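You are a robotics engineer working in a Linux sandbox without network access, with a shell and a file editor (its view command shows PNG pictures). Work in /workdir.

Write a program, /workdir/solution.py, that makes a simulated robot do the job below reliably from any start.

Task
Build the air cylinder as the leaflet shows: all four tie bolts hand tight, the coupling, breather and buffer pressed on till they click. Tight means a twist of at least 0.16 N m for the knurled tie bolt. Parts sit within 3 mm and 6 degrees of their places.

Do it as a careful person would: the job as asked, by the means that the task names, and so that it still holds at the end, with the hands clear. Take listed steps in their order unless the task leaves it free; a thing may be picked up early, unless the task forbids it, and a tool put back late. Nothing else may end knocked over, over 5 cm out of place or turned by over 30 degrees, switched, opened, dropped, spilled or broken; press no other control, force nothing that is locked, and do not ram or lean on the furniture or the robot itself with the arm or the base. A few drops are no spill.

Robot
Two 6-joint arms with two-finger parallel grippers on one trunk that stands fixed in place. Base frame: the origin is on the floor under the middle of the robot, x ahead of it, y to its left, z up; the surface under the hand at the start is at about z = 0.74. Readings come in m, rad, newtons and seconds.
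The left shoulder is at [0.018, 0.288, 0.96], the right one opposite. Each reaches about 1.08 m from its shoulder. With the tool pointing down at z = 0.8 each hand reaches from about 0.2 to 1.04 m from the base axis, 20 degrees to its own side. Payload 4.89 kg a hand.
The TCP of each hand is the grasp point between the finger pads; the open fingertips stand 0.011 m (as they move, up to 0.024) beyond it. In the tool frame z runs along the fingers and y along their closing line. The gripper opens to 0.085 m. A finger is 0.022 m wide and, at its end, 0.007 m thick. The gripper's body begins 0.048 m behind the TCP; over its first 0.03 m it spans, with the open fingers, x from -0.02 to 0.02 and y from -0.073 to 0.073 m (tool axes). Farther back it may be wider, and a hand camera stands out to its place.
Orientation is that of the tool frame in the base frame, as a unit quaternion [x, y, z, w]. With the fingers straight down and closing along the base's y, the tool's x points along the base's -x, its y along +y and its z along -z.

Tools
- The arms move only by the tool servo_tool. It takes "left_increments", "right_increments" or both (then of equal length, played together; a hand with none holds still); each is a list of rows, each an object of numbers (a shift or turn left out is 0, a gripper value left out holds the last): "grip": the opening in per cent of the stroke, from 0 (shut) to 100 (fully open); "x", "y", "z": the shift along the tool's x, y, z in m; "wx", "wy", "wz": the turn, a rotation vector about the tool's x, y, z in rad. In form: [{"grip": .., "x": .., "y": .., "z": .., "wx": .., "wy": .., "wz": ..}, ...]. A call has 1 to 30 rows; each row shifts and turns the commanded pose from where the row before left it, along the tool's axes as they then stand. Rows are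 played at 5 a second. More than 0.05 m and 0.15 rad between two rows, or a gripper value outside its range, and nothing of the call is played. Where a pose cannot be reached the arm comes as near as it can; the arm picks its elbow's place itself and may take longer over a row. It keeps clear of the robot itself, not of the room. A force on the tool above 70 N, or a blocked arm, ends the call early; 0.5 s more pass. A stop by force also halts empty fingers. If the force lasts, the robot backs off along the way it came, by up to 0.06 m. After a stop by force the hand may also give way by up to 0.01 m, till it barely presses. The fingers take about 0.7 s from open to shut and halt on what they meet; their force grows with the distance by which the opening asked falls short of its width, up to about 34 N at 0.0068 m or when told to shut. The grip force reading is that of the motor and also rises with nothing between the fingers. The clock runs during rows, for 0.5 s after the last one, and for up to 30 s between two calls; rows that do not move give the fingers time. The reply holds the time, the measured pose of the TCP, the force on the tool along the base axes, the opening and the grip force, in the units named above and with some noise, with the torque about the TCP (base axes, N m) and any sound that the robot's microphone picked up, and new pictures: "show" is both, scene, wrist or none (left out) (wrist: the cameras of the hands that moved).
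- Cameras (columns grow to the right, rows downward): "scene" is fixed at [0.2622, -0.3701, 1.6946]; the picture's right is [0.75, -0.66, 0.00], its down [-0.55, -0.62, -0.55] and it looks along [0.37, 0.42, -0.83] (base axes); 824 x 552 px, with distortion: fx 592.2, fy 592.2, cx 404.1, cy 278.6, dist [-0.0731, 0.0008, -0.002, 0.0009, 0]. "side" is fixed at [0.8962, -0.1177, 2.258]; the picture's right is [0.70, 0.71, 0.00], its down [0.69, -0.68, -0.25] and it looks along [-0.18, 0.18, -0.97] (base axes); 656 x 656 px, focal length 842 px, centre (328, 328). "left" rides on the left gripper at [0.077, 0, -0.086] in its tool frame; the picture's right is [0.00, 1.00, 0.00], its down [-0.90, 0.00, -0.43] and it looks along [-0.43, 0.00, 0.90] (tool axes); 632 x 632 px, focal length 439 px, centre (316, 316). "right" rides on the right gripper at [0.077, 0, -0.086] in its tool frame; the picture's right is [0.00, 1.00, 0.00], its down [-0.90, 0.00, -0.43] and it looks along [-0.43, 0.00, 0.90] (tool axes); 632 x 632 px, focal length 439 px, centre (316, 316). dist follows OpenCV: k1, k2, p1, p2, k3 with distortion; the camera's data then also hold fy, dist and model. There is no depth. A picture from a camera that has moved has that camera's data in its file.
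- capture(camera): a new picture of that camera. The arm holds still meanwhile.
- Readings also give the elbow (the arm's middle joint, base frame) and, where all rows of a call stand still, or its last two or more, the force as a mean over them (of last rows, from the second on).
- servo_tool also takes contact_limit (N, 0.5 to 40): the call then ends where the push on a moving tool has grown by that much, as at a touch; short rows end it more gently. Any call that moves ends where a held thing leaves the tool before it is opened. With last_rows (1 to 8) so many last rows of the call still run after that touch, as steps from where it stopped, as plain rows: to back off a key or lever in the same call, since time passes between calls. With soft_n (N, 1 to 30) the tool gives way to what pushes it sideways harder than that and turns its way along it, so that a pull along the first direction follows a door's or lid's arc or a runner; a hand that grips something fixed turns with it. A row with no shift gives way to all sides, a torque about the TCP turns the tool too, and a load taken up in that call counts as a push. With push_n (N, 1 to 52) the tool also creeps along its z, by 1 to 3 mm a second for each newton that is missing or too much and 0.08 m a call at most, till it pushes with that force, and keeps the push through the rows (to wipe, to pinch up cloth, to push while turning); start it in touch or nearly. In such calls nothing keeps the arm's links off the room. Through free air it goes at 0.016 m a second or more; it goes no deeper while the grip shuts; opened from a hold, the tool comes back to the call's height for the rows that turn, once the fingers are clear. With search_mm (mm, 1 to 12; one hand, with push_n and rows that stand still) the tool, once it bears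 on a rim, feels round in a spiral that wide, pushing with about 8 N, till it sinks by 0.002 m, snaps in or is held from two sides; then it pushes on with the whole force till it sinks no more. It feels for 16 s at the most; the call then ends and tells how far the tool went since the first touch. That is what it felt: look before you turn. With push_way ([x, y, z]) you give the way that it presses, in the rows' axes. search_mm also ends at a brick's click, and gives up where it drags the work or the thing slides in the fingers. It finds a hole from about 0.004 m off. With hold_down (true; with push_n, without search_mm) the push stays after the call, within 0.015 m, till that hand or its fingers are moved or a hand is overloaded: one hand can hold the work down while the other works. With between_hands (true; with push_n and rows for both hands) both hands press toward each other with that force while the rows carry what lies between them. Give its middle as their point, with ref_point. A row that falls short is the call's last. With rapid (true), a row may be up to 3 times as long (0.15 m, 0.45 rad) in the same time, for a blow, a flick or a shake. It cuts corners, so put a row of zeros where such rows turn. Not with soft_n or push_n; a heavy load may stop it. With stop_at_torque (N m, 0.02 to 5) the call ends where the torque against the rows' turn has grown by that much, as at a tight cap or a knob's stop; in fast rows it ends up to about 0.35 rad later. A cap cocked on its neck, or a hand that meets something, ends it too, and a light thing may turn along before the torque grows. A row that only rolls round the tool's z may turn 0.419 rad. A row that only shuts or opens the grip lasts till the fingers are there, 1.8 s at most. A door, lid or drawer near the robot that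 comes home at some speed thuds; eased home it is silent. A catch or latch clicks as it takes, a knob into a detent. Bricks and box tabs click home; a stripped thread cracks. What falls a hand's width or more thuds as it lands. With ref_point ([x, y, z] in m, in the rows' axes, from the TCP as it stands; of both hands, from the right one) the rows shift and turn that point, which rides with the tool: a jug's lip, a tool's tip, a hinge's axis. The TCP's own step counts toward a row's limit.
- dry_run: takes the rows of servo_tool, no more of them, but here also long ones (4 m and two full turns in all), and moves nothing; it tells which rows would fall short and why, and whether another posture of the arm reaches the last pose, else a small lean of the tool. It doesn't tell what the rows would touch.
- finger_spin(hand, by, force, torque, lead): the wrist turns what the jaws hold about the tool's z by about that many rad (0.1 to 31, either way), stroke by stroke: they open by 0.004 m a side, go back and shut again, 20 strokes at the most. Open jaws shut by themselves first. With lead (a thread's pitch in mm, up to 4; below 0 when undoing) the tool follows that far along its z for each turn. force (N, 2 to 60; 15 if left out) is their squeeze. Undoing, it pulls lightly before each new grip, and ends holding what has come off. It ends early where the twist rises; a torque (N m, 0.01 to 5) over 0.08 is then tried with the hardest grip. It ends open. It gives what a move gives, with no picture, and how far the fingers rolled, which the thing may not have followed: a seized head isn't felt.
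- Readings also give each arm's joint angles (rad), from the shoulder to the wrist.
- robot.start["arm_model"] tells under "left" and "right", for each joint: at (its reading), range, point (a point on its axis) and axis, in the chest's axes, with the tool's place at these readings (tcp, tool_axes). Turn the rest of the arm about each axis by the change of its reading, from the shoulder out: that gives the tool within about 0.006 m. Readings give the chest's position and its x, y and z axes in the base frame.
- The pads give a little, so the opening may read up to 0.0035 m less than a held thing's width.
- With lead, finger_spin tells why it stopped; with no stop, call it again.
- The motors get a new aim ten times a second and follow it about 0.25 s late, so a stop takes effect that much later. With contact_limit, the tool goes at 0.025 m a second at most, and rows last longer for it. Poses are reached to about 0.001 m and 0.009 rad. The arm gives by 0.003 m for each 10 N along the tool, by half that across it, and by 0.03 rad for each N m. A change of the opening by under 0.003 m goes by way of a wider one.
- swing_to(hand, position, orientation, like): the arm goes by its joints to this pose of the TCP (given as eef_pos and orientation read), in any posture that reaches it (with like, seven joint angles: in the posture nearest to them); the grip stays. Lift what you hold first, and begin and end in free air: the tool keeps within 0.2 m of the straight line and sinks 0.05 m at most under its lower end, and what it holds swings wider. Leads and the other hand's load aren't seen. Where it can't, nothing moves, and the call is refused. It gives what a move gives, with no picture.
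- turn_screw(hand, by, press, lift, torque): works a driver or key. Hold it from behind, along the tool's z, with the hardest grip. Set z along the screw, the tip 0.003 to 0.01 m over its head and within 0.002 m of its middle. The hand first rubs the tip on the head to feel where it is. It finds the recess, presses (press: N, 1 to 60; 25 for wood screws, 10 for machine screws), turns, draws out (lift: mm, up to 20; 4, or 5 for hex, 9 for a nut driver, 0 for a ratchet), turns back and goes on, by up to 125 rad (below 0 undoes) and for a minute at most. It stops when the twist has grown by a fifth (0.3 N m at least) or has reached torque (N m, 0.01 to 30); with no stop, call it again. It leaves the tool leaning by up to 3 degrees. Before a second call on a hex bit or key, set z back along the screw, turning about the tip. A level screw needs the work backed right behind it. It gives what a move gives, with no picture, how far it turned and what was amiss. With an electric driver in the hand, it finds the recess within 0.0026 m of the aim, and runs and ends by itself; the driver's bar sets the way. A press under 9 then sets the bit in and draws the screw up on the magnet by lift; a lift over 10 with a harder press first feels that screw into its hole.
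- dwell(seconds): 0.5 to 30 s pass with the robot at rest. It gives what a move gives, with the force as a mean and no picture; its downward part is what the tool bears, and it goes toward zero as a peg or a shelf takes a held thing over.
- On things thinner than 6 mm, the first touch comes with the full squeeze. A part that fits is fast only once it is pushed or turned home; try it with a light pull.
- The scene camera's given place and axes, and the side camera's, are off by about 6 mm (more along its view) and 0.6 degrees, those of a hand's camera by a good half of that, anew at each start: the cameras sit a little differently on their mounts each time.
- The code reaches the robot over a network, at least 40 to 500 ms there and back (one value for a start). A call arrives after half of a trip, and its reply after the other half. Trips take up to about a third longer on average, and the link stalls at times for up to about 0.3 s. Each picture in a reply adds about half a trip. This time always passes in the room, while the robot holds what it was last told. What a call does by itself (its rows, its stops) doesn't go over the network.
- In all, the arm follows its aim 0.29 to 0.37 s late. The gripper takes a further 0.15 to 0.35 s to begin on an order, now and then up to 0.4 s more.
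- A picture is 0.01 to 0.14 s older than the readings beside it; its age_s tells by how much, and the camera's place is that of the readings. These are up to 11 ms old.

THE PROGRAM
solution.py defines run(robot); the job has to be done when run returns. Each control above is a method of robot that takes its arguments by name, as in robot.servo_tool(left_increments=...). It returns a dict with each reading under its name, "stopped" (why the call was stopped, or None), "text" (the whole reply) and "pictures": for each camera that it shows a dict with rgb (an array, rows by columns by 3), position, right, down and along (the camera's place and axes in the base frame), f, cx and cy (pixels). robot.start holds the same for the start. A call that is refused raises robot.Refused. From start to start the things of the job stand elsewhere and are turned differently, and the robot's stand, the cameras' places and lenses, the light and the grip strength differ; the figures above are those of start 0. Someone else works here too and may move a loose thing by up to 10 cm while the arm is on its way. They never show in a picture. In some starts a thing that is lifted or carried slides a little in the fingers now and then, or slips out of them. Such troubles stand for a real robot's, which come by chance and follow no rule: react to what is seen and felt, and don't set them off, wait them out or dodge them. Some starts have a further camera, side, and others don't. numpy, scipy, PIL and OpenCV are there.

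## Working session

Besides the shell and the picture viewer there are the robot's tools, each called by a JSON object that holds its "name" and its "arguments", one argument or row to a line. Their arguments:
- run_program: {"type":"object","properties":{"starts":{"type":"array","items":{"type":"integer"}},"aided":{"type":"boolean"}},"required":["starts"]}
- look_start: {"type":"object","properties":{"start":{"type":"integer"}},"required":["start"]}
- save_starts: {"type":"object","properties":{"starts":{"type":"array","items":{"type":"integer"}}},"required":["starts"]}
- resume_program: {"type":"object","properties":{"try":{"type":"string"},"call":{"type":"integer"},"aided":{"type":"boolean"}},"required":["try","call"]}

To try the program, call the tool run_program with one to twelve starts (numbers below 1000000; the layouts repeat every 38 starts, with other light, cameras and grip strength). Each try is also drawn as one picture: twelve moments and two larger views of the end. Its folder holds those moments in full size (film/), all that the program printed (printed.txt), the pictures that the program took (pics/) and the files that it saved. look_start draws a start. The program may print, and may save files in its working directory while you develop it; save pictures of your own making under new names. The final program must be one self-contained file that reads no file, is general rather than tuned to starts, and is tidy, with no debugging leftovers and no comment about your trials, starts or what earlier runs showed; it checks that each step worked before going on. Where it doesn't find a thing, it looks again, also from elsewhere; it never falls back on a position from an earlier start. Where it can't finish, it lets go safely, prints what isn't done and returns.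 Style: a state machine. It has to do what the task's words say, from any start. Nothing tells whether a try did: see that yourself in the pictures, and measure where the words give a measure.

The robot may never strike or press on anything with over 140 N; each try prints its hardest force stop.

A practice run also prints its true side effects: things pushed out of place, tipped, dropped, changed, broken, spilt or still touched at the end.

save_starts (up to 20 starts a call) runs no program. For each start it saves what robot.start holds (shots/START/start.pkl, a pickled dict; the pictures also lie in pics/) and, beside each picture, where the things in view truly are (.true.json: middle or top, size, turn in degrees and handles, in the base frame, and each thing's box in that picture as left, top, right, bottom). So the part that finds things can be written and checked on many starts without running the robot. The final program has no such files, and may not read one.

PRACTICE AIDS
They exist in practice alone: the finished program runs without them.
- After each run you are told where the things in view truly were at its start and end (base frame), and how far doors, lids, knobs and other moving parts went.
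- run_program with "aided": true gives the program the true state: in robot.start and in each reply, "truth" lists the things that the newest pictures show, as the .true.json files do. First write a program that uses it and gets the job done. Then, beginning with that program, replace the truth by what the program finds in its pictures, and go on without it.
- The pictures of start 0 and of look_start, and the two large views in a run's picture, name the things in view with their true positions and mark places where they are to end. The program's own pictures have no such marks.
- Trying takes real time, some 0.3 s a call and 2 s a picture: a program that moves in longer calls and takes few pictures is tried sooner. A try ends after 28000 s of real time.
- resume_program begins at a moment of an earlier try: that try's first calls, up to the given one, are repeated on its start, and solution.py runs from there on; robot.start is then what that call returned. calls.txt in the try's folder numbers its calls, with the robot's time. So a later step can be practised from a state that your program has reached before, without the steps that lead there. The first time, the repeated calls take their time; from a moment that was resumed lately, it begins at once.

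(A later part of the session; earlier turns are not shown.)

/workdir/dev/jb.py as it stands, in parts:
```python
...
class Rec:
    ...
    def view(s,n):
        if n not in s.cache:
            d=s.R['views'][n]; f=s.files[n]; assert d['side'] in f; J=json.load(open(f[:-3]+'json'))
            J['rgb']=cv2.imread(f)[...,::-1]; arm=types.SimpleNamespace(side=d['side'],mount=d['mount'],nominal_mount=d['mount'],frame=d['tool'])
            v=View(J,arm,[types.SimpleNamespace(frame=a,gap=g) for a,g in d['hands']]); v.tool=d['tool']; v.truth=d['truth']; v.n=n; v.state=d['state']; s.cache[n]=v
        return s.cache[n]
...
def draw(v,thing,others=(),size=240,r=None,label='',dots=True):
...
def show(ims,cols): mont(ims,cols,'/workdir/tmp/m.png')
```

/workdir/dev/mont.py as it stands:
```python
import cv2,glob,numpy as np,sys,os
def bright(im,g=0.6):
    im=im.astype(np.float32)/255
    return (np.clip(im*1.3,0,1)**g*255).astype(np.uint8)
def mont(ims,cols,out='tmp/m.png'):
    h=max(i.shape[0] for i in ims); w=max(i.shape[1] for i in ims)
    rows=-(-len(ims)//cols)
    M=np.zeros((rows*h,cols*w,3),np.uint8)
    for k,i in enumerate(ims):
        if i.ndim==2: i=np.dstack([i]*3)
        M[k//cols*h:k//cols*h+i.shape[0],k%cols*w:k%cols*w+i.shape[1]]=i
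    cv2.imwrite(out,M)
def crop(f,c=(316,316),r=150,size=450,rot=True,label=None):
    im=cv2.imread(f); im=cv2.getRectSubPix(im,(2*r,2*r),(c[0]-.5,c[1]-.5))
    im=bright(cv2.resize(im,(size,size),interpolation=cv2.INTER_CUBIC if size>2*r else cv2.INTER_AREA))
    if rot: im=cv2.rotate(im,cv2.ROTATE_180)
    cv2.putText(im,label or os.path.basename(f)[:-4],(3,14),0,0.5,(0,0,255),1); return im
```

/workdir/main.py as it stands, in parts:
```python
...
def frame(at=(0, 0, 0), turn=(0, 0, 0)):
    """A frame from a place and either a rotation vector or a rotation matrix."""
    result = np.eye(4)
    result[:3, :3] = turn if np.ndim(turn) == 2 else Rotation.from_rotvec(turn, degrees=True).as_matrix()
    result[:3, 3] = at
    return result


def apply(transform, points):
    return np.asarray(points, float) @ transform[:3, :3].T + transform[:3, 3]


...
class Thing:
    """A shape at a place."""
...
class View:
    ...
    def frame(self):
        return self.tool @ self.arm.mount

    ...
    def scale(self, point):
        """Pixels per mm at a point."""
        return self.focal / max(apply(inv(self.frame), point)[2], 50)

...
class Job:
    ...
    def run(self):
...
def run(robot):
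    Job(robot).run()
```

{"name": "run_program", "arguments": {
  "starts": [0,1,2,3,7,9,10,13,16,19,24],
  "aided": true
}}

```text
start 0: the program ran to its end; ended at 1702 s after 598 calls; force stops 0; side effects: none; picture: runs/021_start0/film.png
truly, at the start (base frame, m): cushion ring middle [0.692, -0.249, 0.766], turned -84.0 degrees; cylinder barrel middle [0.652, 0.037, 0.782], turned -165.0 degrees; piston middle [0.641, 0.288, 0.798], turned -4.0 degrees; stop tube middle [0.671, 0.462, 0.751], turned 80.0 degrees; return spring middle [0.675, 0.383, 0.767], turned 155.0 degrees; cylinder head middle [0.817, 0.457, 0.755], turned -24.0 degrees; rod bush middle [0.894, -0.043, 0.748], turned 3.0 degrees; knurled tie bolt middle [0.816, -0.161, 0.81], turned -96.0 degrees; knurled tie bolt middle [0.813, -0.211, 0.81], turned -96.0 degrees; knurled tie bolt middle [0.807, -0.263, 0.81], turned -96.0 degrees; knurled tie bolt middle [0.802, -0.311, 0.81], turned -96.0 degrees; inlet coupling middle [0.671, -0.051, 0.758], turned 125.0 degrees; breather middle [0.65, -0.378, 0.755], turned 5.0 degrees; rod buffer middle [0.766, -0.088, 0.748], turned -147.0 degrees; fittings board middle [0.689, -0.224, 0.754], turned -84.0 degrees; bolt stand middle [0.809, -0.237, 0.765], turned -96.0 degrees
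truly, at the end (base frame, m): cushion ring middle [0.804, 0.049, 0.774], turned -81.0 degrees; cylinder barrel middle [0.805, 0.05, 0.808], turned -155.0 degrees; piston middle [0.805, 0.051, 0.835], turned -13.0 degrees; stop tube middle [0.805, 0.051, 0.802], turned 54.0 degrees; return spring middle [0.805, 0.051, 0.818], turned 139.0 degrees; cylinder head middle [0.805, 0.05, 0.86], turned -90.0 degrees; rod bush middle [0.913, -0.02, 0.751], turned 90.0 degrees; knurled tie bolt middle [0.816, -0.161, 0.81], turned -96.0 degrees; knurled tie bolt middle [0.813, -0.211, 0.81], turned -96.0 degrees; knurled tie bolt middle [0.807, -0.263, 0.81], turned -96.0 degrees; knurled tie bolt middle [0.802, -0.311, 0.81], turned -96.0 degrees; inlet coupling middle [0.751, 0.05, 0.773], turned 147.0 degrees; breather middle [0.65, -0.378, 0.755], turned 5.0 degrees; rod buffer middle [0.766, -0.088, 0.748], turned -147.0 degrees
Setback: the bush slipped out of the fingers
Setback: the bush is not under the hand
Setback: the bush is not under the hand
Setback: the bush is not under the hand
Setback: the bush is not under the hand
Setback: the bush is not under the hand
Setback: the bush is not under the hand
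Setback: the bush is not under the hand
Not done: fitting the bush, fitting the bolt, fitting the bolt, fitting the bolt, fitting the bolt, fitting the breather, fitting the buffer

start 1: the program ran to its end; ended at 1113 s after 511 calls; force stops 0; side effects: none; picture: runs/021_start1/film.png
truly, at the start (base frame, m): cushion ring middle [0.769, -0.275, 0.766], turned -93.0 degrees; cylinder barrel middle [0.703, 0.402, 0.782], turned -153.0 degrees; piston middle [0.788, 0.334, 0.798], turned 154.0 degrees; stop tube middle [0.768, 0.16, 0.751], turned -148.0 degrees; return spring middle [0.713, 0.176, 0.767], turned 149.0 degrees; cylinder head middle [0.932, 0.155, 0.755], turned -175.0 degrees; rod bush middle [0.98, -0.252, 0.748], turned 82.0 degrees; knurled tie bolt middle [0.863, -0.171, 0.81], turned -87.0 degrees; knurled tie bolt middle [0.867, -0.221, 0.81], turned -87.0 degrees; knurled tie bolt middle [0.869, -0.273, 0.81], turned -87.0 degrees; knurled tie bolt middle [0.871, -0.321, 0.81], turned -87.0 degrees; inlet coupling middle [0.707, -0.016, 0.758], turned 60.0 degrees; breather middle [0.682, -0.392, 0.755], turned -68.0 degrees; rod buffer middle [0.83, 0.178, 0.748], turned -174.0 degrees; cylinder base middle [0.85, 0.0, 0.758], turned -90.0 degrees; fittings board middle [0.77, -0.25, 0.754], turned -93.0 degrees
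truly, at the end (base frame, m): cushion ring middle [0.854, 0.001, 0.774], turned -82.0 degrees; cylinder barrel middle [0.855, 0.001, 0.808], turned -174.0 degrees; piston middle [0.855, 0.001, 0.835], turned 145.0 degrees; stop tube middle [0.855, 0.001, 0.802], turned -143.0 degrees; return spring middle [0.856, 0.001, 0.818], turned 143.0 degrees; cylinder head middle [0.855, 0.001, 0.86], turned -90.0 degrees; rod bush middle [0.855, 0.001, 0.871], turned 54.0 degrees; knurled tie bolt middle [0.885, 0.03, 0.829], turned -117.0 degrees; knurled tie bolt middle [0.825, -0.03, 0.829], turned -117.0 degrees; knurled tie bolt middle [0.885, -0.03, 0.829], turned -148.0 degrees; knurled tie bolt middle [0.825, 0.03, 0.829], turned -118.0 degrees; inlet coupling middle [0.801, 0.0, 0.773], turned 50.0 degrees; breather middle [0.824, 0.001, 0.868], turned 35.0 degrees; rod buffer middle [0.855, 0.001, 0.892], turned -155.0 degrees
The air cylinder is built.

start 2: the program ran to its end; ended at 2449 s after 1026 calls; force stops 0; side effects: none; picture: runs/021_start2/film.png
truly, at the start (base frame, m): cushion ring middle [0.774, -0.442, 0.766], turned -95.0 degrees; cylinder barrel middle [0.715, 0.041, 0.782], turned -111.0 degrees; piston middle [0.726, 0.176, 0.798], turned -11.0 degrees; stop tube middle [0.896, 0.014, 0.751], turned -159.0 degrees; return spring middle [0.805, 0.244, 0.767], turned 158.0 degrees; cylinder head middle [1.025, 0.115, 0.755], turned -93.0 degrees; rod bush middle [0.673, -0.31, 0.748], turned -145.0 degrees; knurled tie bolt middle [0.949, -0.329, 0.81], turned -106.0 degrees; knurled tie bolt middle [0.937, -0.378, 0.81], turned -106.0 degrees; knurled tie bolt middle [0.923, -0.429, 0.81], turned -106.0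 degrees; knurled tie bolt middle [0.91, -0.474, 0.81], turned -106.0 degrees; inlet coupling middle [0.956, -0.205, 0.758], turned 158.0 degrees; breather middle [0.863, -0.574, 0.755], turned -85.0 degrees; rod buffer middle [0.82, 0.019, 0.748], turned 92.0 degrees; fittings board middle [0.776, -0.418, 0.754], turned -95.0 degrees; cylinder base middle [0.85, -0.1, 0.758], turned -90.0 degrees
truly, at the end (base frame, m): cushion ring middle [0.855, -0.1, 0.774], turned -105.0 degrees; cylinder barrel middle [0.856, -0.1, 0.808], turned -131.0 degrees; piston middle [0.855, -0.1, 0.835], turned -31.0 degrees; stop tube middle [0.855, -0.099, 0.802], turned 70.0 degrees; return spring middle [0.854, -0.099, 0.818], turned 142.0 degrees; cylinder head middle [0.856, -0.1, 0.86], turned -90.0 degrees; rod bush middle [0.855, -0.1, 0.871], turned -134.0 degrees; knurled tie bolt middle [0.885, -0.07, 0.829], turned -175.0 degrees; knurled tie bolt middle [0.825, -0.13, 0.829], turned -124.0 degrees; knurled tie bolt middle [0.885, -0.13, 0.829], turned -167.0 degrees; knurled tie bolt middle [0.825, -0.07, 0.829], turned -124.0 degrees; inlet coupling middle [0.801, -0.1, 0.773], turned 161.0 degrees; breather middle [0.825, -0.1, 0.868], turned 10.0 degrees; rod buffer middle [0.855, -0.1, 0.892], turned 179.0 degrees
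Setback: the coupling slipped out of the fingers
Setback: the ring slipped out of the fingers
Setback: the ring is not between the fingers
Setback: the ring is not between the fingers
Setback: the tube slipped out of the fingers
Setback: the spring slipped out of the fingers
Setback: the bush slipped out of the fingers
Setback: the bolt slipped out of the fingers
Setback: the bolt slipped out of the fingers
Setback: the buffer slipped out of the fingers
The air cylinder is built.

start 3: the program ran to its end; ended at 2017 s after 737 calls; force stops 0; side effects: none; picture: runs/021_start3/film.png
truly, at the start (base frame, m): cushion ring middle [0.741, -0.196, 0.766], turned -86.0 degrees; cylinder barrel middle [0.805, 0.41, 0.782], turned -136.0 degrees; piston middle [0.729, 0.245, 0.798], turned 138.0 degrees; stop tube middle [0.958, 0.232, 0.751], turned -96.0 degrees; return spring middle [0.813, 0.565, 0.767], turned 50.0 degrees; cylinder head middle [0.947, 0.454, 0.755], turned -153.0 degrees; rod bush middle [0.908, -0.036, 0.748], turned 45.0 degrees; knurled tie bolt middle [0.894, -0.123, 0.81], turned -101.0 degrees; knurled tie bolt middle [0.886, -0.173, 0.81], turned -101.0 degrees; knurled tie bolt middle [0.875, -0.224, 0.81], turned -101.0 degrees; knurled tie bolt middle [0.866, -0.271, 0.81], turned -101.0 degrees; inlet coupling middle [0.969, -0.218, 0.758], turned 131.0 degrees; breather middle [0.659, -0.167, 0.755], turned -121.0 degrees; rod buffer middle [0.819, 0.226, 0.748], turned -76.0 degrees; fittings board middle [0.739, -0.171, 0.754], turned -86.0 degrees; cylinder base middle [0.85, 0.1, 0.758], turned -90.0 degrees
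truly, at the end (base frame, m): cushion ring middle [0.855, 0.1, 0.774], turned -66.0 degrees; cylinder barrel middle [0.855, 0.1, 0.808], turned -154.0 degrees; piston middle [0.855, 0.099, 0.835], turned 128.0 degrees; stop tube middle [0.854, 0.099, 0.802], turned -87.0 degrees; return spring middle [0.854, 0.1, 0.818], turned -139.0 degrees; cylinder head middle [0.855, 0.1, 0.86], turned -90.0 degrees; rod bush middle [0.773, 0.045, 0.751], turned 26.0 degrees; knurled tie bolt middle [0.894, -0.123, 0.81], turned -101.0 degrees; knurled tie bolt middle [0.886, -0.173, 0.81], turned -101.0 degrees; knurled tie bolt middle [0.875, -0.224, 0.81], turned -101.0 degrees; knurled tie bolt middle [0.866, -0.271, 0.81], turned -101.0 degrees; inlet coupling middle [0.801, 0.1, 0.773], turned 101.0 degrees; breather middle [0.659, -0.167, 0.755], turned -121.0 degrees; rod buffer middle [0.819, 0.226, 0.748], turned -76.0 degrees
Setback: the barrel slipped out of the fingers
Setback: the barrel is no longer where it was
Setback: the spring slipped out of the fingers
Setback: the bush slipped out of the fingers
Setback: the bush is not between the fingers
Setback: the bush is not under the hand
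Setback: the bush is not under the hand
Setback: the bush is not under the hand
Setback: the bush is not under the hand
Setback: the bush is not under the hand
Setback: the bush is not under the hand
Not done: fitting the bush, fitting the bolt, fitting the bolt, fitting the bolt, fitting the bolt, fitting the breather, fitting the buffer

start 7: the program ran to its end; ended at 1372 s after 463 calls; force stops 0; side effects: none; picture: runs/021_start7/film.png
truly, at the start (base frame, m): cushion ring middle [0.716, -0.356, 0.766], turned -93.0 degrees; cylinder barrel middle [0.95, -0.015, 0.782], turned 14.0 degrees; piston middle [0.634, 0.2, 0.798], turned 150.0 degrees; stop tube middle [0.79, 0.161, 0.751], turned 70.0 degrees; return spring middle [0.785, 0.235, 0.767], turned 94.0 degrees; cylinder head middle [0.769, 0.389, 0.755], turned 22.0 degrees; rod bush middle [0.611, -0.052, 0.748], turned 54.0 degrees; knurled tie bolt middle [0.81, -0.213, 0.81], turned -92.0 degrees; knurled tie bolt middle [0.81, -0.263, 0.81], turned -92.0 degrees; knurled tie bolt middle [0.807, -0.315, 0.81], turned -92.0 degrees; knurled tie bolt middle [0.805, -0.363, 0.81], turned -92.0 degrees; inlet coupling middle [0.692, -0.173, 0.758], turned -84.0 degrees; breather middle [0.97, -0.376, 0.755], turned -112.0 degrees; rod buffer middle [0.959, -0.271, 0.748], turned 74.0 degrees; fittings board middle [0.718, -0.331, 0.754], turned -93.0 degrees; bolt stand middle [0.808, -0.289, 0.765], turned -92.0 degrees
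truly, at the end (base frame, m): cushion ring middle [0.804, 0.0, 0.775], turned -82.0 degrees; cylinder barrel middle [0.805, 0.001, 0.808], turned 14.0 degrees; piston middle [0.731, 0.165, 0.754], turned -169.0 degrees; stop tube middle [0.79, 0.161, 0.751], turned 70.0 degrees; return spring middle [0.785, 0.235, 0.767], turned 94.0 degrees; cylinder head middle [0.769, 0.389, 0.755], turned 22.0 degrees; rod bush middle [0.611, -0.052, 0.748], turned 54.0 degrees; knurled tie bolt middle [0.81, -0.213, 0.81], turned -92.0 degrees; knurled tie bolt middle [0.81, -0.263, 0.81], turned -92.0 degrees; knurled tie bolt middle [0.807, -0.315, 0.81], turned -92.0 degrees; knurled tie bolt middle [0.805, -0.363, 0.81], turned -92.0 degrees; inlet coupling middle [0.751, 0.0, 0.773], turned -79.0 degrees; breather middle [0.97, -0.376, 0.755], turned -112.0 degrees; rod buffer middle [0.959, -0.271, 0.748], turned 74.0 degrees
Setback: the coupling slipped out of the fingers
Setback: the piston slipped out of the fingers
Setback: the piston is not in sight
Setback: the piston is not in sight
Setback: the piston is no longer where it was
Setback: the piston is not in sight
Setback: the piston is not in sight
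Setback: the piston is no longer where it was
Setback: the piston is not in sight
Not done: fitting the piston, fitting the tube, fitting the spring, fitting the head, fitting the bush, fitting the bolt, fitting the bolt, fitting the bolt, fitting the bolt, fitting the breather, fitting the buffer

start 9: the program ran to its end; ended at 2257 s after 834 calls; force stops 0; side effects: none; picture: runs/021_start9/film.png
truly, at the start (base frame, m): cushion ring middle [0.822, -0.406, 0.766], turned -94.0 degrees; cylinder barrel middle [0.913, 0.181, 0.782], turned -20.0 degrees; piston middle [0.821, 0.122, 0.798], turned 31.0 degrees; stop tube middle [0.741, 0.327, 0.751], turned -91.0 degrees; return spring middle [0.763, 0.28, 0.767], turned -139.0 degrees; cylinder head middle [1.1, 0.273, 0.755], turned 89.0 degrees; rod bush middle [0.785, -0.147, 0.748], turned 122.0 degrees; knurled tie bolt middle [0.925, -0.304, 0.81], turned -93.0 degrees; knurled tie bolt middle [0.924, -0.354, 0.81], turned -93.0 degrees; knurled tie bolt middle [0.922, -0.406, 0.81], turned -93.0 degrees; knurled tie bolt middle [0.92, -0.454, 0.81], turned -93.0 degrees; inlet coupling middle [0.731, 0.003, 0.758], turned 68.0 degrees; breather middle [0.736, -0.139, 0.755], turned -146.0 degrees; rod buffer middle [0.961, -0.22, 0.748], turned 99.0 degrees; fittings board middle [0.824, -0.381, 0.754], turned -94.0 degrees
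truly, at the end (base frame, m): cushion ring middle [0.906, -0.051, 0.774], turned -73.0 degrees; cylinder barrel middle [0.906, -0.051, 0.808], turned -20.0 degrees; piston middle [0.906, -0.051, 0.835], turned 11.0 degrees; stop tube middle [0.906, -0.051, 0.802], turned -68.0 degrees; return spring middle [0.905, -0.05, 0.818], turned -157.0 degrees; cylinder head middle [0.906, -0.051, 0.86], turned -91.0 degrees; rod bush middle [0.906, -0.051, 0.871], turned 123.0 degrees; knurled tie bolt middle [0.936, -0.021, 0.829], turned -125.0 degrees; knurled tie bolt middle [0.875, -0.081, 0.829], turned -113.0 degrees; knurled tie bolt middle [0.935, -0.081, 0.829], turned -153.0 degrees; knurled tie bolt middle [0.876, -0.021, 0.829], turned 37.0 degrees; inlet coupling middle [0.852, -0.05, 0.773], turned 58.0 degrees; breather middle [0.875, -0.051, 0.868], turned -133.0 degrees; rod buffer middle [0.906, -0.051, 0.892], turned 79.0 degrees
Setback: the spring slipped out of the fingers
Setback: the spring is not under the hand
Setback: the spring slipped out of the fingers
Setback: the bolt slipped out of the fingers
Setback: the bolt is not in sight
Setback: the bolt slipped out of the fingers
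The air cylinder is built.

start 10: the program ran to its end; ended at 2962 s after 1125 calls; force stops 0; side effects: none; picture: runs/021_start10/film.png
truly, at the start (base frame, m): cushion ring middle [0.741, -0.235, 0.766], turned -87.0 degrees; cylinder barrel middle [0.85, 0.568, 0.782], turned -18.0 degrees; piston middle [0.939, 0.234, 0.798], turned -56.0 degrees; stop tube middle [0.674, 0.226, 0.751], turned -85.0 degrees; return spring middle [0.803, 0.328, 0.767], turned 132.0 degrees; cylinder head middle [0.896, 0.335, 0.755], turned -121.0 degrees; rod bush middle [0.931, -0.056, 0.748], turned 125.0 degrees; knurled tie bolt middle [0.878, -0.157, 0.81], turned -100.0 degrees; knurled tie bolt middle [0.87, -0.207, 0.81], turned -100.0 degrees; knurled tie bolt middle [0.861, -0.258, 0.81], turned -100.0 degrees; knurled tie bolt middle [0.852, -0.305, 0.81], turned -100.0 degrees; inlet coupling middle [0.766, -0.04, 0.758], turned 44.0 degrees; breather middle [1.002, 0.02, 0.755], turned 9.0 degrees; rod buffer middle [0.703, 0.123, 0.748], turned 125.0 degrees; fittings board middle [0.74, -0.21, 0.754], turned -87.0 degrees; cylinder base middle [0.85, 0.1, 0.758], turned -90.0 degrees
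truly, at the end (base frame, m): cushion ring middle [0.855, 0.1, 0.774], turned -88.0 degrees; cylinder barrel middle [0.855, 0.1, 0.808], turned -48.0 degrees; piston middle [0.855, 0.101, 0.835], turned -65.0 degrees; stop tube middle [0.855, 0.101, 0.802], turned 57.0 degrees; return spring middle [0.853, 0.102, 0.818], turned 115.0 degrees; cylinder head middle [0.855, 0.1, 0.86], turned -89.0 degrees; rod bush middle [0.855, 0.1, 0.871], turned -111.0 degrees; knurled tie bolt middle [0.885, 0.13, 0.829], turned -141.0 degrees; knurled tie bolt middle [0.825, 0.13, 0.829], turned 144.0 degrees; knurled tie bolt middle [0.825, 0.07, 0.829], turned -114.0 degrees; knurled tie bolt middle [0.885, 0.071, 0.829], turned -102.0 degrees; inlet coupling middle [0.801, 0.1, 0.773], turned 32.0 degrees; breather middle [0.705, -0.002, 0.748], turned 25.0 degrees; rod buffer middle [0.703, 0.123, 0.748], turned 125.0 degrees
Setback: the tube slipped out of the fingers
Setback: the bush slipped out of the fingers
Setback: the bush is not between the fingers
Setback: the bolt slipped out of the fingers
Setback: the bolt slipped out of the fingers
Setback: the bolt is not in sight
Setback: the bolt is not in sight
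Setback: the breather slipped out of the fingers
Setback: the breather is not between the fingers
Setback: the breather is not between the fingers
Setback: the breather slipped out of the fingers
Setback: the breather is not between the fingers
Not done: fitting the breather, fitting the buffer

start 13: the program ran to its end; ended at 988 s after 376 calls; force stops 0; side effects: none; picture: runs/021_start13/film.png
truly, at the start (base frame, m): cushion ring middle [0.693, -0.122, 0.766], turned -89.0 degrees; cylinder barrel middle [0.625, 0.377, 0.782], turned 21.0 degrees; piston middle [0.87, 0.383, 0.798], turned -60.0 degrees; stop tube middle [0.652, 0.19, 0.751], turned 65.0 degrees; return spring middle [0.715, 0.504, 0.767], turned -54.0 degrees; cylinder head middle [0.953, 0.493, 0.755], turned -42.0 degrees; rod bush middle [0.825, -0.219, 0.748], turned 177.0 degrees; knurled tie bolt middle [0.826, -0.002, 0.81], turned -92.0 degrees; knurled tie bolt middle [0.826, -0.052, 0.81], turned -92.0 degrees; knurled tie bolt middle [0.823, -0.104, 0.81], turned -92.0 degrees; knurled tie bolt middle [0.822, -0.152, 0.81], turned -92.0 degrees; inlet coupling middle [0.913, 0.174, 0.758], turned -5.0 degrees; breather middle [0.912, 0.031, 0.755], turned 39.0 degrees; rod buffer middle [0.654, 0.265, 0.748], turned 39.0 degrees; fittings board middle [0.693, -0.097, 0.754], turned -89.0 degrees; bolt stand middle [0.824, -0.078, 0.765], turned -92.0 degrees
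truly, at the end (base frame, m): cushion ring middle [0.805, 0.2, 0.775], turned -68.0 degrees; cylinder barrel middle [0.722, 0.282, 0.787], turned 17.0 degrees; piston middle [0.87, 0.383, 0.798], turned -60.0 degrees; stop tube middle [0.652, 0.19, 0.751], turned 65.0 degrees; return spring middle [0.715, 0.504, 0.767], turned -54.0 degrees; cylinder head middle [0.953, 0.493, 0.755], turned -42.0 degrees; rod bush middle [0.825, -0.219, 0.748], turned 177.0 degrees; knurled tie bolt middle [0.826, -0.002, 0.81], turned -92.0 degrees; knurled tie bolt middle [0.826, -0.052, 0.81], turned -92.0 degrees; knurled tie bolt middle [0.823, -0.104, 0.81], turned -92.0 degrees; knurled tie bolt middle [0.822, -0.152, 0.81], turned -92.0 degrees; inlet coupling middle [0.752, 0.2, 0.773], turned -5.0 degrees; breather middle [0.912, 0.031, 0.755], turned 39.0 degrees; rod buffer middle [0.654, 0.265, 0.748], turned 39.0 degrees
Setback: the barrel slipped out of the fingers
Setback: the barrel is not in sight
Setback: the barrel is no longer where it was
Setback: the barrel is not in sight
Setback: the barrel is not in sight
Setback: the barrel is no longer where it was
Setback: the barrel is not in sight
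Setback: the barrel is not in sight
Not done: fitting the barrel, fitting the piston, fitting the tube, fitting the spring, fitting the head, fitting the bush, fitting the bolt, fitting the bolt, fitting the bolt, fitting the bolt, fitting the breather, fitting the buffer

start 16: the program ran to its end; ended at 2182 s after 857 calls; force stops 0; side effects: none; picture: runs/021_start16/film.png
truly, at the start (base frame, m): cushion ring middle [0.666, -0.272, 0.766], turned -86.0 degrees; cylinder barrel middle [0.691, 0.239, 0.782], turned 137.0 degrees; piston middle [0.826, 0.39, 0.798], turned -134.0 degrees; stop tube middle [0.755, 0.208, 0.751], turned -4.0 degrees; return spring middle [0.627, 0.485, 0.767], turned 143.0 degrees; cylinder head middle [0.664, 0.053, 0.755], turned -26.0 degrees; rod bush middle [0.907, -0.348, 0.748], turned -97.0 degrees; knurled tie bolt middle [0.822, -0.15, 0.81], turned -95.0 degrees; knurled tie bolt middle [0.82, -0.2, 0.81], turned -95.0 degrees; knurled tie bolt middle [0.815, -0.252, 0.81], turned -95.0 degrees; knurled tie bolt middle [0.812, -0.3, 0.81], turned -95.0 degrees; inlet coupling middle [0.952, -0.24, 0.758], turned 92.0 degrees; breather middle [0.689, -0.034, 0.755], turned 19.0 degrees; rod buffer middle [0.786, -0.363, 0.748], turned 98.0 degrees; fittings board middle [0.664, -0.247, 0.754], turned -86.0 degrees; cylinder base middle [0.8, 0.05, 0.758], turned -90.0 degrees
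truly, at the end (base frame, m): cushion ring middle [0.805, 0.049, 0.774], turned -76.0 degrees; cylinder barrel middle [0.805, 0.049, 0.808], turned 137.0 degrees; piston middle [0.805, 0.05, 0.835], turned -145.0 degrees; stop tube middle [0.805, 0.05, 0.802], turned -19.0 degrees; return spring middle [0.805, 0.049, 0.818], turned 117.0 degrees; cylinder head middle [0.805, 0.049, 0.86], turned -90.0 degrees; rod bush middle [0.805, 0.05, 0.871], turned -77.0 degrees; knurled tie bolt middle [0.835, 0.08, 0.829], turned -106.0 degrees; knurled tie bolt middle [0.817, -0.029, 0.761], turned -177.0 degrees; knurled tie bolt middle [0.775, 0.02, 0.829], turned -125.0 degrees; knurled tie bolt middle [0.745, -0.294, 0.772], turned -53.0 degrees; inlet coupling middle [0.751, 0.049, 0.773], turned 99.0 degrees; breather middle [0.689, -0.034, 0.755], turned 19.0 degrees; rod buffer middle [0.786, -0.363, 0.748], turned 98.0 degrees; fittings board middle [0.664, -0.247, 0.754], turned -86.0 degrees
Setback: the piston slipped out of the fingers
Setback: the spring slipped out of the fingers
Setback: the bolt slipped out of the fingers
Setback: the bolt slipped out of the fingers
Setback: the bolt does not go in
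Setback: the bolt does not go in
Setback: the bolt is no longer where it was
Setback: the bolt is no longer where it was
Setback: the bolt is no longer where it was
Setback: the bolt is no longer where it was
Setback: the bolt is no longer where it was
Not done: fitting the bolt, fitting the bolt, fitting the breather, fitting the buffer

start 19: the program ran to its end; ended at 3051 s after 1008 calls; force stops 0; side effects: none; picture: runs/021_start19/film.png
truly, at the start (base frame, m): cushion ring middle [0.781, -0.444, 0.766], turned -94.0 degrees; cylinder barrel middle [0.74, -0.059, 0.782], turned 98.0 degrees; piston middle [0.702, 0.247, 0.798], turned 1.0 degrees; stop tube middle [0.796, 0.027, 0.751], turned 7.0 degrees; return spring middle [0.959, 0.018, 0.767], turned 45.0 degrees; cylinder head middle [0.907, 0.189, 0.755], turned -175.0 degrees; rod bush middle [0.707, -0.512, 0.748], turned 0.0 degrees; knurled tie bolt middle [0.897, -0.337, 0.81], turned -98.0 degrees; knurled tie bolt middle [0.891, -0.387, 0.81], turned -98.0 degrees; knurled tie bolt middle [0.884, -0.438, 0.81], turned -98.0 degrees; knurled tie bolt middle [0.877, -0.486, 0.81], turned -98.0 degrees; inlet coupling middle [0.742, -0.174, 0.758], turned -35.0 degrees; breather middle [0.923, -0.281, 0.755], turned 115.0 degrees; rod buffer middle [0.964, -0.096, 0.748], turned -118.0 degrees; fittings board middle [0.782, -0.419, 0.754], turned -94.0 degrees; cylinder base middle [0.85, -0.1, 0.758], turned -90.0 degrees
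truly, at the end (base frame, m): cushion ring middle [0.855, -0.1, 0.774], turned -74.0 degrees; cylinder barrel middle [0.855, -0.1, 0.808], turned 88.0 degrees; piston middle [0.856, -0.1, 0.835], turned -28.0 degrees; stop tube middle [0.856, -0.099, 0.802], turned 6.0 degrees; return spring middle [0.854, -0.1, 0.818], turned 48.0 degrees; cylinder head middle [0.855, -0.1, 0.86], turned -90.0 degrees; rod bush middle [0.855, -0.1, 0.871], turned 77.0 degrees; knurled tie bolt middle [0.71, -0.016, 0.747], turned 4.0 degrees; knurled tie bolt middle [0.885, -0.07, 0.829], turned -125.0 degrees; knurled tie bolt middle [0.825, -0.13, 0.829], turned -119.0 degrees; knurled tie bolt middle [0.885, -0.13, 0.829], turned -110.0 degrees; inlet coupling middle [0.801, -0.1, 0.773], turned -54.0 degrees; breather middle [0.923, -0.281, 0.755], turned 115.0 degrees; rod buffer middle [0.964, -0.096, 0.748], turned -118.0 degrees
Setback: the tube is not under the hand
Setback: the bush slipped out of the fingers
Setback: the bush slipped out of the fingers
Setback: the bush is not under the hand
Setback: the bolt slipped out of the fingers
Setback: the bolt is no longer where it was
Setback: the bolt is not in sight
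Setback: the bolt is not between the fingers
Setback: the bolt is not between the fingers
Setback: the bolt is not in sight
Setback: the bolt is not between the fingers
Setback: the bolt is not between the fingers
Setback: the bolt slipped out of the fingers
Not done: fitting the bolt, fitting the breather, fitting the buffer

start 24: the program ran to its end; ended at 2378 s after 957 calls; force stops 0; side effects: none; picture: runs/021_start24/film.png
truly, at the start (base frame, m): cushion ring middle [0.738, -0.052, 0.766], turned -103.0 degrees; cylinder barrel middle [0.795, 0.505, 0.782], turned -166.0 degrees; piston middle [0.698, 0.445, 0.798], turned 178.0 degrees; stop tube middle [0.947, 0.214, 0.751], turned -66.0 degrees; return spring middle [0.833, 0.361, 0.767], turned 89.0 degrees; cylinder head middle [0.658, 0.326, 0.755], turned 179.0 degrees; rod bush middle [0.809, -0.223, 0.748], turned -177.0 degrees; knurled tie bolt middle [0.864, 0.013, 0.81], turned -93.0 degrees; knurled tie bolt middle [0.863, -0.037, 0.81], turned -93.0 degrees; knurled tie bolt middle [0.86, -0.089, 0.81], turned -93.0 degrees; knurled tie bolt middle [0.857, -0.137, 0.81], turned -93.0 degrees; inlet coupling middle [0.844, 0.082, 0.758], turned 11.0 degrees; breather middle [0.851, -0.216, 0.755], turned 130.0 degrees; rod buffer middle [0.661, 0.13, 0.748], turned 170.0 degrees; cylinder base middle [0.8, 0.2, 0.758], turned -90.0 degrees; fittings board middle [0.744, -0.028, 0.754], turned -103.0 degrees
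truly, at the end (base frame, m): cushion ring middle [0.805, 0.2, 0.774], turned -9.0 degrees; cylinder barrel middle [0.806, 0.2, 0.808], turned 166.0 degrees; piston middle [0.806, 0.2, 0.835], turned 158.0 degrees; stop tube middle [0.806, 0.2, 0.802], turned -65.0 degrees; return spring middle [0.806, 0.201, 0.818], turned 69.0 degrees; cylinder head middle [0.805, 0.2, 0.86], turned -89.0 degrees; rod bush middle [0.806, 0.2, 0.871], turned -167.0 degrees; knurled tie bolt middle [0.835, 0.23, 0.829], turned -33.0 degrees; knurled tie bolt middle [0.776, 0.17, 0.829], turned -1.0 degrees; knurled tie bolt middle [0.836, 0.17, 0.829], turned -54.0 degrees; knurled tie bolt middle [0.733, 0.107, 0.747], turned 75.0 degrees; inlet coupling middle [0.752, 0.199, 0.773], turned 12.0 degrees; breather middle [0.851, -0.216, 0.755], turned 130.0 degrees; rod buffer middle [0.661, 0.13, 0.748], turned 170.0 degrees
Setback: the ring slipped out of the fingers
Setback: the ring slipped out of the fingers
Setback: the head slipped out of the fingers
Setback: the head is not under the hand
Setback: the bolt slipped out of the fingers
Setback: the bolt slipped out of the fingers
Setback: the bolt is no longer where it was
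Setback: the bolt is no longer where it was
Setback: the bolt is no longer where it was
Setback: the bolt is not in sight
Setback: the bolt is no longer where it was
Setback: the bolt is no longer where it was
Setback: the bolt is no longer where it was
Not done: fitting the bolt, fitting the breather, fitting the buffer
```

```bash
cd /workdir; W=170 ./lg 021_start0 | awk '/AFTER_SLIP/{f=1} f' | head -42; echo; W=170 ./lg 021_start3 | awk '/AFTER_SLIP bush/{f=1} f' | grep -v '^RECOVER\|^SURVEY\|^TAKE' | head -36
```

```text
AFTER_SLIP bush #273 t=661
RECOVER bush #273 t=661
SURVEY bush #277 t=671
TAKE_STOCK bush #308 t=749
 cand bush 0.46 [910 -19 740.] L0 ERR [-2.6 0.6 -2.5] tilt 73; 0.44 [902 -24 748.] L73 ERR [-3 1.4 1.7] tilt 73;
 cand breather 0.39 [650 -378 740.] L0 ERR [0.3 0.4 0.5] tilt 0;
INSPECT bush #308 t=749
 cand bush 0.39 [914 -20 757.] L180 ERR [1.2 -0.2 -2.5] tilt 73; 0.34 [910 -20 740.] L0 ERR [-2.6 0.5 -2.5] tilt 73;
APPROACH bush #314 t=790
 plan left 210 -90 110 RELAY [895.8 219 752.1] 88
GRASP bush #317 t=808
 fit105 bush 0.18 at [914.7 -18 757 ] d [0.6 2.2 0 ] lean 180.0 ERR [1.7 2 -2.5] tilt 73
!! TROUBLE Trouble('the bush is not under the hand')
RECOVER bush #318 t=808
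SURVEY bush #322 t=820
TAKE_STOCK bush #353 t=900
 cand bush 0.46 [912 -9 748.] L72 ERR [-2.2 2.1 1.4] tilt 73; 0.43 [911 -20 740.] L0 ERR [-2.4 0.1 -2.5] tilt 73;
 cand breather 0.37 [651 -378 740.] L0 ERR [0.5 0 0.5] tilt 0;
INSPECT bush #353 t=900
 cand bush 0.39 [914 -20 757.] L180 ERR [1.2 -0.2 -2.5] tilt 73; 0.35 [910 -20 740.] L0 ERR [-2.7 0.4 -2.5] tilt 73;
APPROACH bush #359 t=943
 plan right 10 60 20 
GRASP bush #361 t=952
 fit121 bush 0.27 at [910.2 -21.1 740 ] d [-0.1 -1.5 0 ] lean 0.0 ERR [-2.8 -1.1 -2.5] tilt 73
 #364 r cl5 [909.7 -20.9 776.3 60.1 10.1 -0.2] F [0.6 -0.6 0 ] T0.01 gap 41.5
 fit122 bush 0.22 at [910 -20.1 740 ] d [-0.2 1 0 ] lean 0.0 ERR [-3 -0.1 -2.5] tilt 73
!! TROUBLE Trouble('the bush is not under the hand')
RECOVER bush #365 t=960
SURVEY bush #369 t=971
TAKE_STOCK bush #400 t=1048
 cand bush 0.50 [910 -19 740.] L0 ERR [-2.9 1 -2.5] tilt 73; 0.45 [909 -30 748.] L72 ERR [-2.3 -1 1.6] tilt 73;
INSPECT bush #400 t=1048
 cand bush 0.41 [914 -20 757.] L180 ERR [1.2 -0.2 -2.5] tilt 73; 0.35 [910 -20 740.] L0 ERR [-2.8 0.2 -2.5] tilt 73;
APPROACH bush #406 t=1083
 plan left 220 -90 70 RELAY [657.2 11.6 752.1] 88
GRASP bush #409 t=1100
 fit138 bush 0.18 at [914.6 -18.5 757 ] d [0.3 1.6 0 ] lean 180.0 ERR [1.6 1.5 -2.5] tilt 73
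!! TROUBLE Trouble('the bush is not under the hand')
RECOVER bush #410 t=1101
SURVEY bush #414 t=1112
TAKE_STOCK bush #445 t=1189
 cand bush 0.47 [910 -20 740.] L0 ERR [-2.8 0.5 -2.5] tilt 73; 0.45 [901 -24 748.] L73 ERR [-3.4 1.1 1.7] tilt 73;

AFTER_SLIP bush #434 t=1091
 cand bush 0.40 [775 41 757.] L180 ERR [1.3 -0.2 -2.5] tilt 73; 0.38 [771 51 748.] L72 ERR [-1.4 1.2 1.7] tilt 73;
INSPECT bush #464 t=1166
 cand bush 0.39 [772 42 740.] L0 ERR [-2.1 1 -2.5] tilt 73; 0.35 [771 50 748.] L71 ERR [-1 0.8 1.1] tilt 73;
APPROACH bush #470 t=1199
 plan right 15 30 20 
GRASP bush #473 t=1219
 fit172 bush 0.34 at [771.5 40.9 740 ] d [-0.4 -1.1 0 ] lean 0.0 ERR [-2.5 -0.1 -2.5] tilt 73
 #476 r cl5 [771.1 40.1 775.9 29.9 15 0 ] F [1 -0.5 0 ] T-0.01 gap 41.5
 fit173 bush 0.27 at [772.2 42.3 740 ] d [0.7 1.3 0 ] lean 0.0 ERR [-1.8 1.3 -2.5] tilt 73
 #483 r {} [770.8 41.6 778.3 29.9 15 0 ] F [-0.1 0.2 1.7] T-0.00 gap 17.5
!! TROUBLE Trouble('the bush is not between the fingers')
 cand bush 0.70 [778 38 749.] L73 ERR [-1.5 1.3 1.8] tilt 73; 0.37 [774 44 757.] L180 ERR [0.8 -0.8 -2.5] tilt 73;
INSPECT bush #513 t=1309
 cand bush 0.37 [775 57 748.] L72 ERR [-1.9 3.2 1.4] tilt 73; 0.33 [772 47 740.] L0 ERR [-1.2 2 -2.5] tilt 73;
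APPROACH bush #519 t=1341
 plan right 220 0 -70 RELAY [707.2 18.1 752.1] 88
GRASP bush #522 t=1358
 fit188 bush 0.19 at [773.3 42.9 757 ] d [-1.4 -1.4 0 ] lean 180.0 ERR [0.3 -2.1 -2.5] tilt 73
!! TROUBLE Trouble('the bush is not under the hand')
 cand bush 0.39 [774 44 757.] L180 ERR [1.1 -1.1 -2.5] tilt 73; 0.39 [774 57 748.] L72 ERR [-1.9 2.9 1.7] tilt 73;
INSPECT bush #558 t=1444
 cand bush 0.36 [773 57 748.] L72 ERR [-1.6 3.3 1.5] tilt 73; 0.34 [772 47 740.] L0 ERR [-1.5 1.9 -2.5] tilt 73;
APPROACH bush #564 t=1477
 plan right 15 30 20 
GRASP bush #567 t=1496
 fit203 bush 0.18 at [772.1 46.7 740 ] d [0.5 -0.2 0 ] lean 0.0 ERR [-0.9 1.7 -2.5] tilt 73
!! TROUBLE Trouble('the bush is not under the hand')
 cand bush 0.36 [774 57 748.] L72 ERR [-1.9 3 1.6] tilt 73; 0.36 [774 44 757.] L180 ERR [0.7 -1.1 -2.5] tilt 73;
INSPECT bush #598 t=1570
 cand bush 0.36 [773 57 748.] L73 ERR [-1.5 3.4 1.5] tilt 73; 0.35 [772 47 740.] L0 ERR [-1.4 2.1 -2.5] tilt 73;
APPROACH bush #604 t=1603
 plan right 220 0 -70 RELAY [705.2 32.9 752.1] 88
GRASP bush #607 t=1619
 fit218 bush 0.23 at [777.1 46.4 757 ] d [2.1 1.7 0 ] lean 180.0 ERR [4.1 1.4 -2.5] tilt 73
!! TROUBLE Trouble('the bush is not under the hand')
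```

```bash
cd /workdir && f(){ echo "== $1"; W=150 ./lg 021_start$1 | awk "/AFTER_SLIP $2/{n++} n>=${4:-1}" | grep -v '^RECOVER\|^SURVEY\|^TAKE\|cand breather 0.[34]. \[[^]]*740\|^APPROACH\|^GRASP' | head -$3; }; f 7 piston 12; f 13 barrel 10; f 24 bolt 14 2; f 10 breather 26
```

```text
== 7
AFTER_SLIP piston #213 t=536
 cand piston
!! TROUBLE Trouble('the piston is not in sight')
 cand piston
!! TROUBLE Trouble('the piston is not in sight')
 cand piston 0.52 [736 108 763.] L98 ERR [4.4 -1.6 8.3] tilt 99;
INSPECT piston #313 t=842
 cand piston
!! TROUBLE Trouble('the piston is no longer where it was')
 cand piston
!! TROUBLE Trouble('the piston is not in sight')
 cand piston
== 13
AFTER_SLIP barrel #125 t=305
 cand barrel
!! TROUBLE Trouble('the barrel is not in sight')
 cand barrel 0.32 [728 276 750.] L0 ERR [5.9 -6.1 5.5] tilt 13; 0.28 [724 251 775.] L89 ERR [2.4 11.5 -12.1] tilt 13;
INSPECT barrel #193 t=477
 fit61 barrel 0.20 at [727.6 276.5 750 ] d [-0.3 0.7 0 ] lean 0.0 ERR [5.6 -5.5 5.5] tilt 13
 cand barrel
!! TROUBLE Trouble('the barrel is no longer where it was')
 cand barrel
!! TROUBLE Trouble('the barrel is not in sight')
== 24
AFTER_SLIP bolt #675 t=1595
 cand bolt 0.30 [666 117 750.] L85 ERR [-3.9 -4.1 12.7] tilt 86;
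INSPECT bolt #709 t=1674
 cand bolt
!! TROUBLE Trouble('the bolt is no longer where it was')
 cand bolt 0.34 [666 116 752.] L86 ERR [-3.5 -5.1 13.8] tilt 86;
INSPECT bolt #750 t=1789
 cand bolt
!! TROUBLE Trouble('the bolt is no longer where it was')
 cand bolt 0.48 [670 121 744.] L86 ERR [0.5 -2.7 4.3] tilt 86;
INSPECT bolt #791 t=1908
 cand bolt
!! TROUBLE Trouble('the bolt is no longer where it was')
 cand bolt
== 10
AFTER_SLIP breather #806 t=2089
 cand breather 0.53 [729 46 749.] L93 ERR [1.4 -1 0.2] tilt 92;
INSPECT breather #835 t=2162
 cand breather 0.50 [729 46 748.] L92 ERR [1.4 -0.9 -0.1] tilt 92;
 plan right 40 -64 20 RELAY [703 0 740.] 0
 fit288 breather 0.48 at [729.6 45.4 749.4] d [0.5 -0.8 0.2] lean 92.6 ERR [2.2 -1.6 0.9] tilt 92
 #847 r cl5 [747.5 11.4 763.5 -62.9 -52.4 -0.4] F [-0.2 -0.6 -0.2] T-0.03 gap 24.6
 fit289 breather 0.47 at [729.7 45.5 749.5] d [0.1 0.1 0.1] lean 92.9 ERR [2.2 -1.5 0.8] tilt 92
 #854 r {} [746.5 11.9 765.2 -63.3 -52.4 -0.3] F [-0.1 0 -0 ] T-0.01 gap 0.1
!! TROUBLE Trouble('the breather is not between the fingers')
 cand breather 0.52 [701 76 749.] L92 ERR [1.1 0.5 0.2] tilt 92;
INSPECT breather #884 t=2300
 cand breather 0.50 [700 76 748.] L92 ERR [0.9 0.5 -0.1] tilt 92;
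 plan right 0 5 110 RELAY [708.7 -15.6 749.2] 92
 fit299 breather 0.48 at [699.7 76.3 749.5] d [-0.7 -0 0.2] lean 93.4 ERR [0.2 0.5 0.7] tilt 92
 #896 r cl5 [721 78 765.3 5.4 0 0.2] F [0.4 0.1 -0.2] T0.02 gap 22.4
 fit300 breather 0.43 at [699.2 76.5 749.8] d [-0.5 0.2 0.3] lean 95.1 ERR [-0.3 0.6 0.7] tilt 92
 #903 r {} [720.2 78.1 764.4 5.4 0 0.2] F [-0.1 0.2 0.1] T0.01 gap 17.5
SET_DOWN breather #904 t=2360
 fit301 breather 0.36 at [707.8 -16 800.3] d [-0.4 -0.2 0.5] lean 96.0 ERR [-0.4 -0.3 1 ] tilt 93
 fit302 breather 0.36 at [707.8 -15.9 800.3] d [-0.4 -0.2 0.5] lean 96.0 ERR [-0.4 -0.3 1 ] tilt 93
 #912 r cl3 [702.8 3.9 764.9 110.1 4.2 -0.4] F [0.1 -0.3 0.9] T-0.00 gap 17.5 r14 CONTACT
INSPECT breather #915 t=2386
 cand breather 0.51 [709 -13 748.] L92 ERR [0.1 1.9 0.1] tilt 93;
 plan right 40 110 20 RELAY [703 0 740.] 0
 fit307 breather 0.51 at [708.6 -13 749.3] d [-0.6 -0.1 0.1] lean 92.2 ERR [-0.3 1.8 0.8] tilt 93
```

```bash
cd /workdir/dev && cat > t_end.py <<'EOF'
from jb import *
# t_end.py run:kind ... : last close views of the fallen part
ims=[]
for a in sys.argv[1:]:
    run,kind,*w=a.split(':'); r=Rec(run); ns=[n for n,d in r.R['views'].items() if d['state']=='inspect' and (not w or n<=int(w[0]))][-3:]; V=[r.view(n) for n in ns]
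    T=[t for v in V for t in v.truth if t['name'].split()[-1]==kind]
    if T: T=max(T,key=lambda t:t['tilt']); c=np.array(T['centre'])*1000; print(run,ns,c,T['tilt'],T['yaw'],T['foot_top_z'])
    else: c=apply(V[0].frame,(0,0,330)); print(run,ns,'none',c)
    ims+=[draw(v,Thing('buffer',frame(c)),size=210,r=(85 if kind in('bolt','piston','barrel') else 30)*v.scale(c),dots=False,label=f'{run[9:]} {v.n}') for v in V]
show(ims,6)
EOF
python t_end.py 021_start0:bush 021_start3:bush 021_start7:piston 021_start13:barrel 021_start16:bolt 021_start24:bolt 021_start19:bolt 021_start10:breather
```

```text
021_start0 [586, 588, 590] [913. -20. 751.] 73 90.0 [0.732, 0.77]
021_start3 [725, 727, 729] [773.  45. 751.] 73 26.0 [0.733, 0.769]
021_start7 [422, 424, 426] [731. 165. 754.] 99 -169.0 [0.716, 0.793]
021_start13 [302, 304, 306] [722. 282. 787.] 13 17.0 [0.738, 0.836]
021_start16 [849, 851, 853] [ 745. -294.  772.] 110 -53.0 [0.735, 0.809]
021_start24 [949, 951, 953] [733. 107. 747.] 86 75.0 [0.727, 0.767]
021_start19 [989, 991, 993] [708. -17. 747.] 86 -140.0 [0.73, 0.765]
021_start10 [1103, 1105, 1107] [731. -12. 748.] 93 -37.0 [0.735, 0.76]
```

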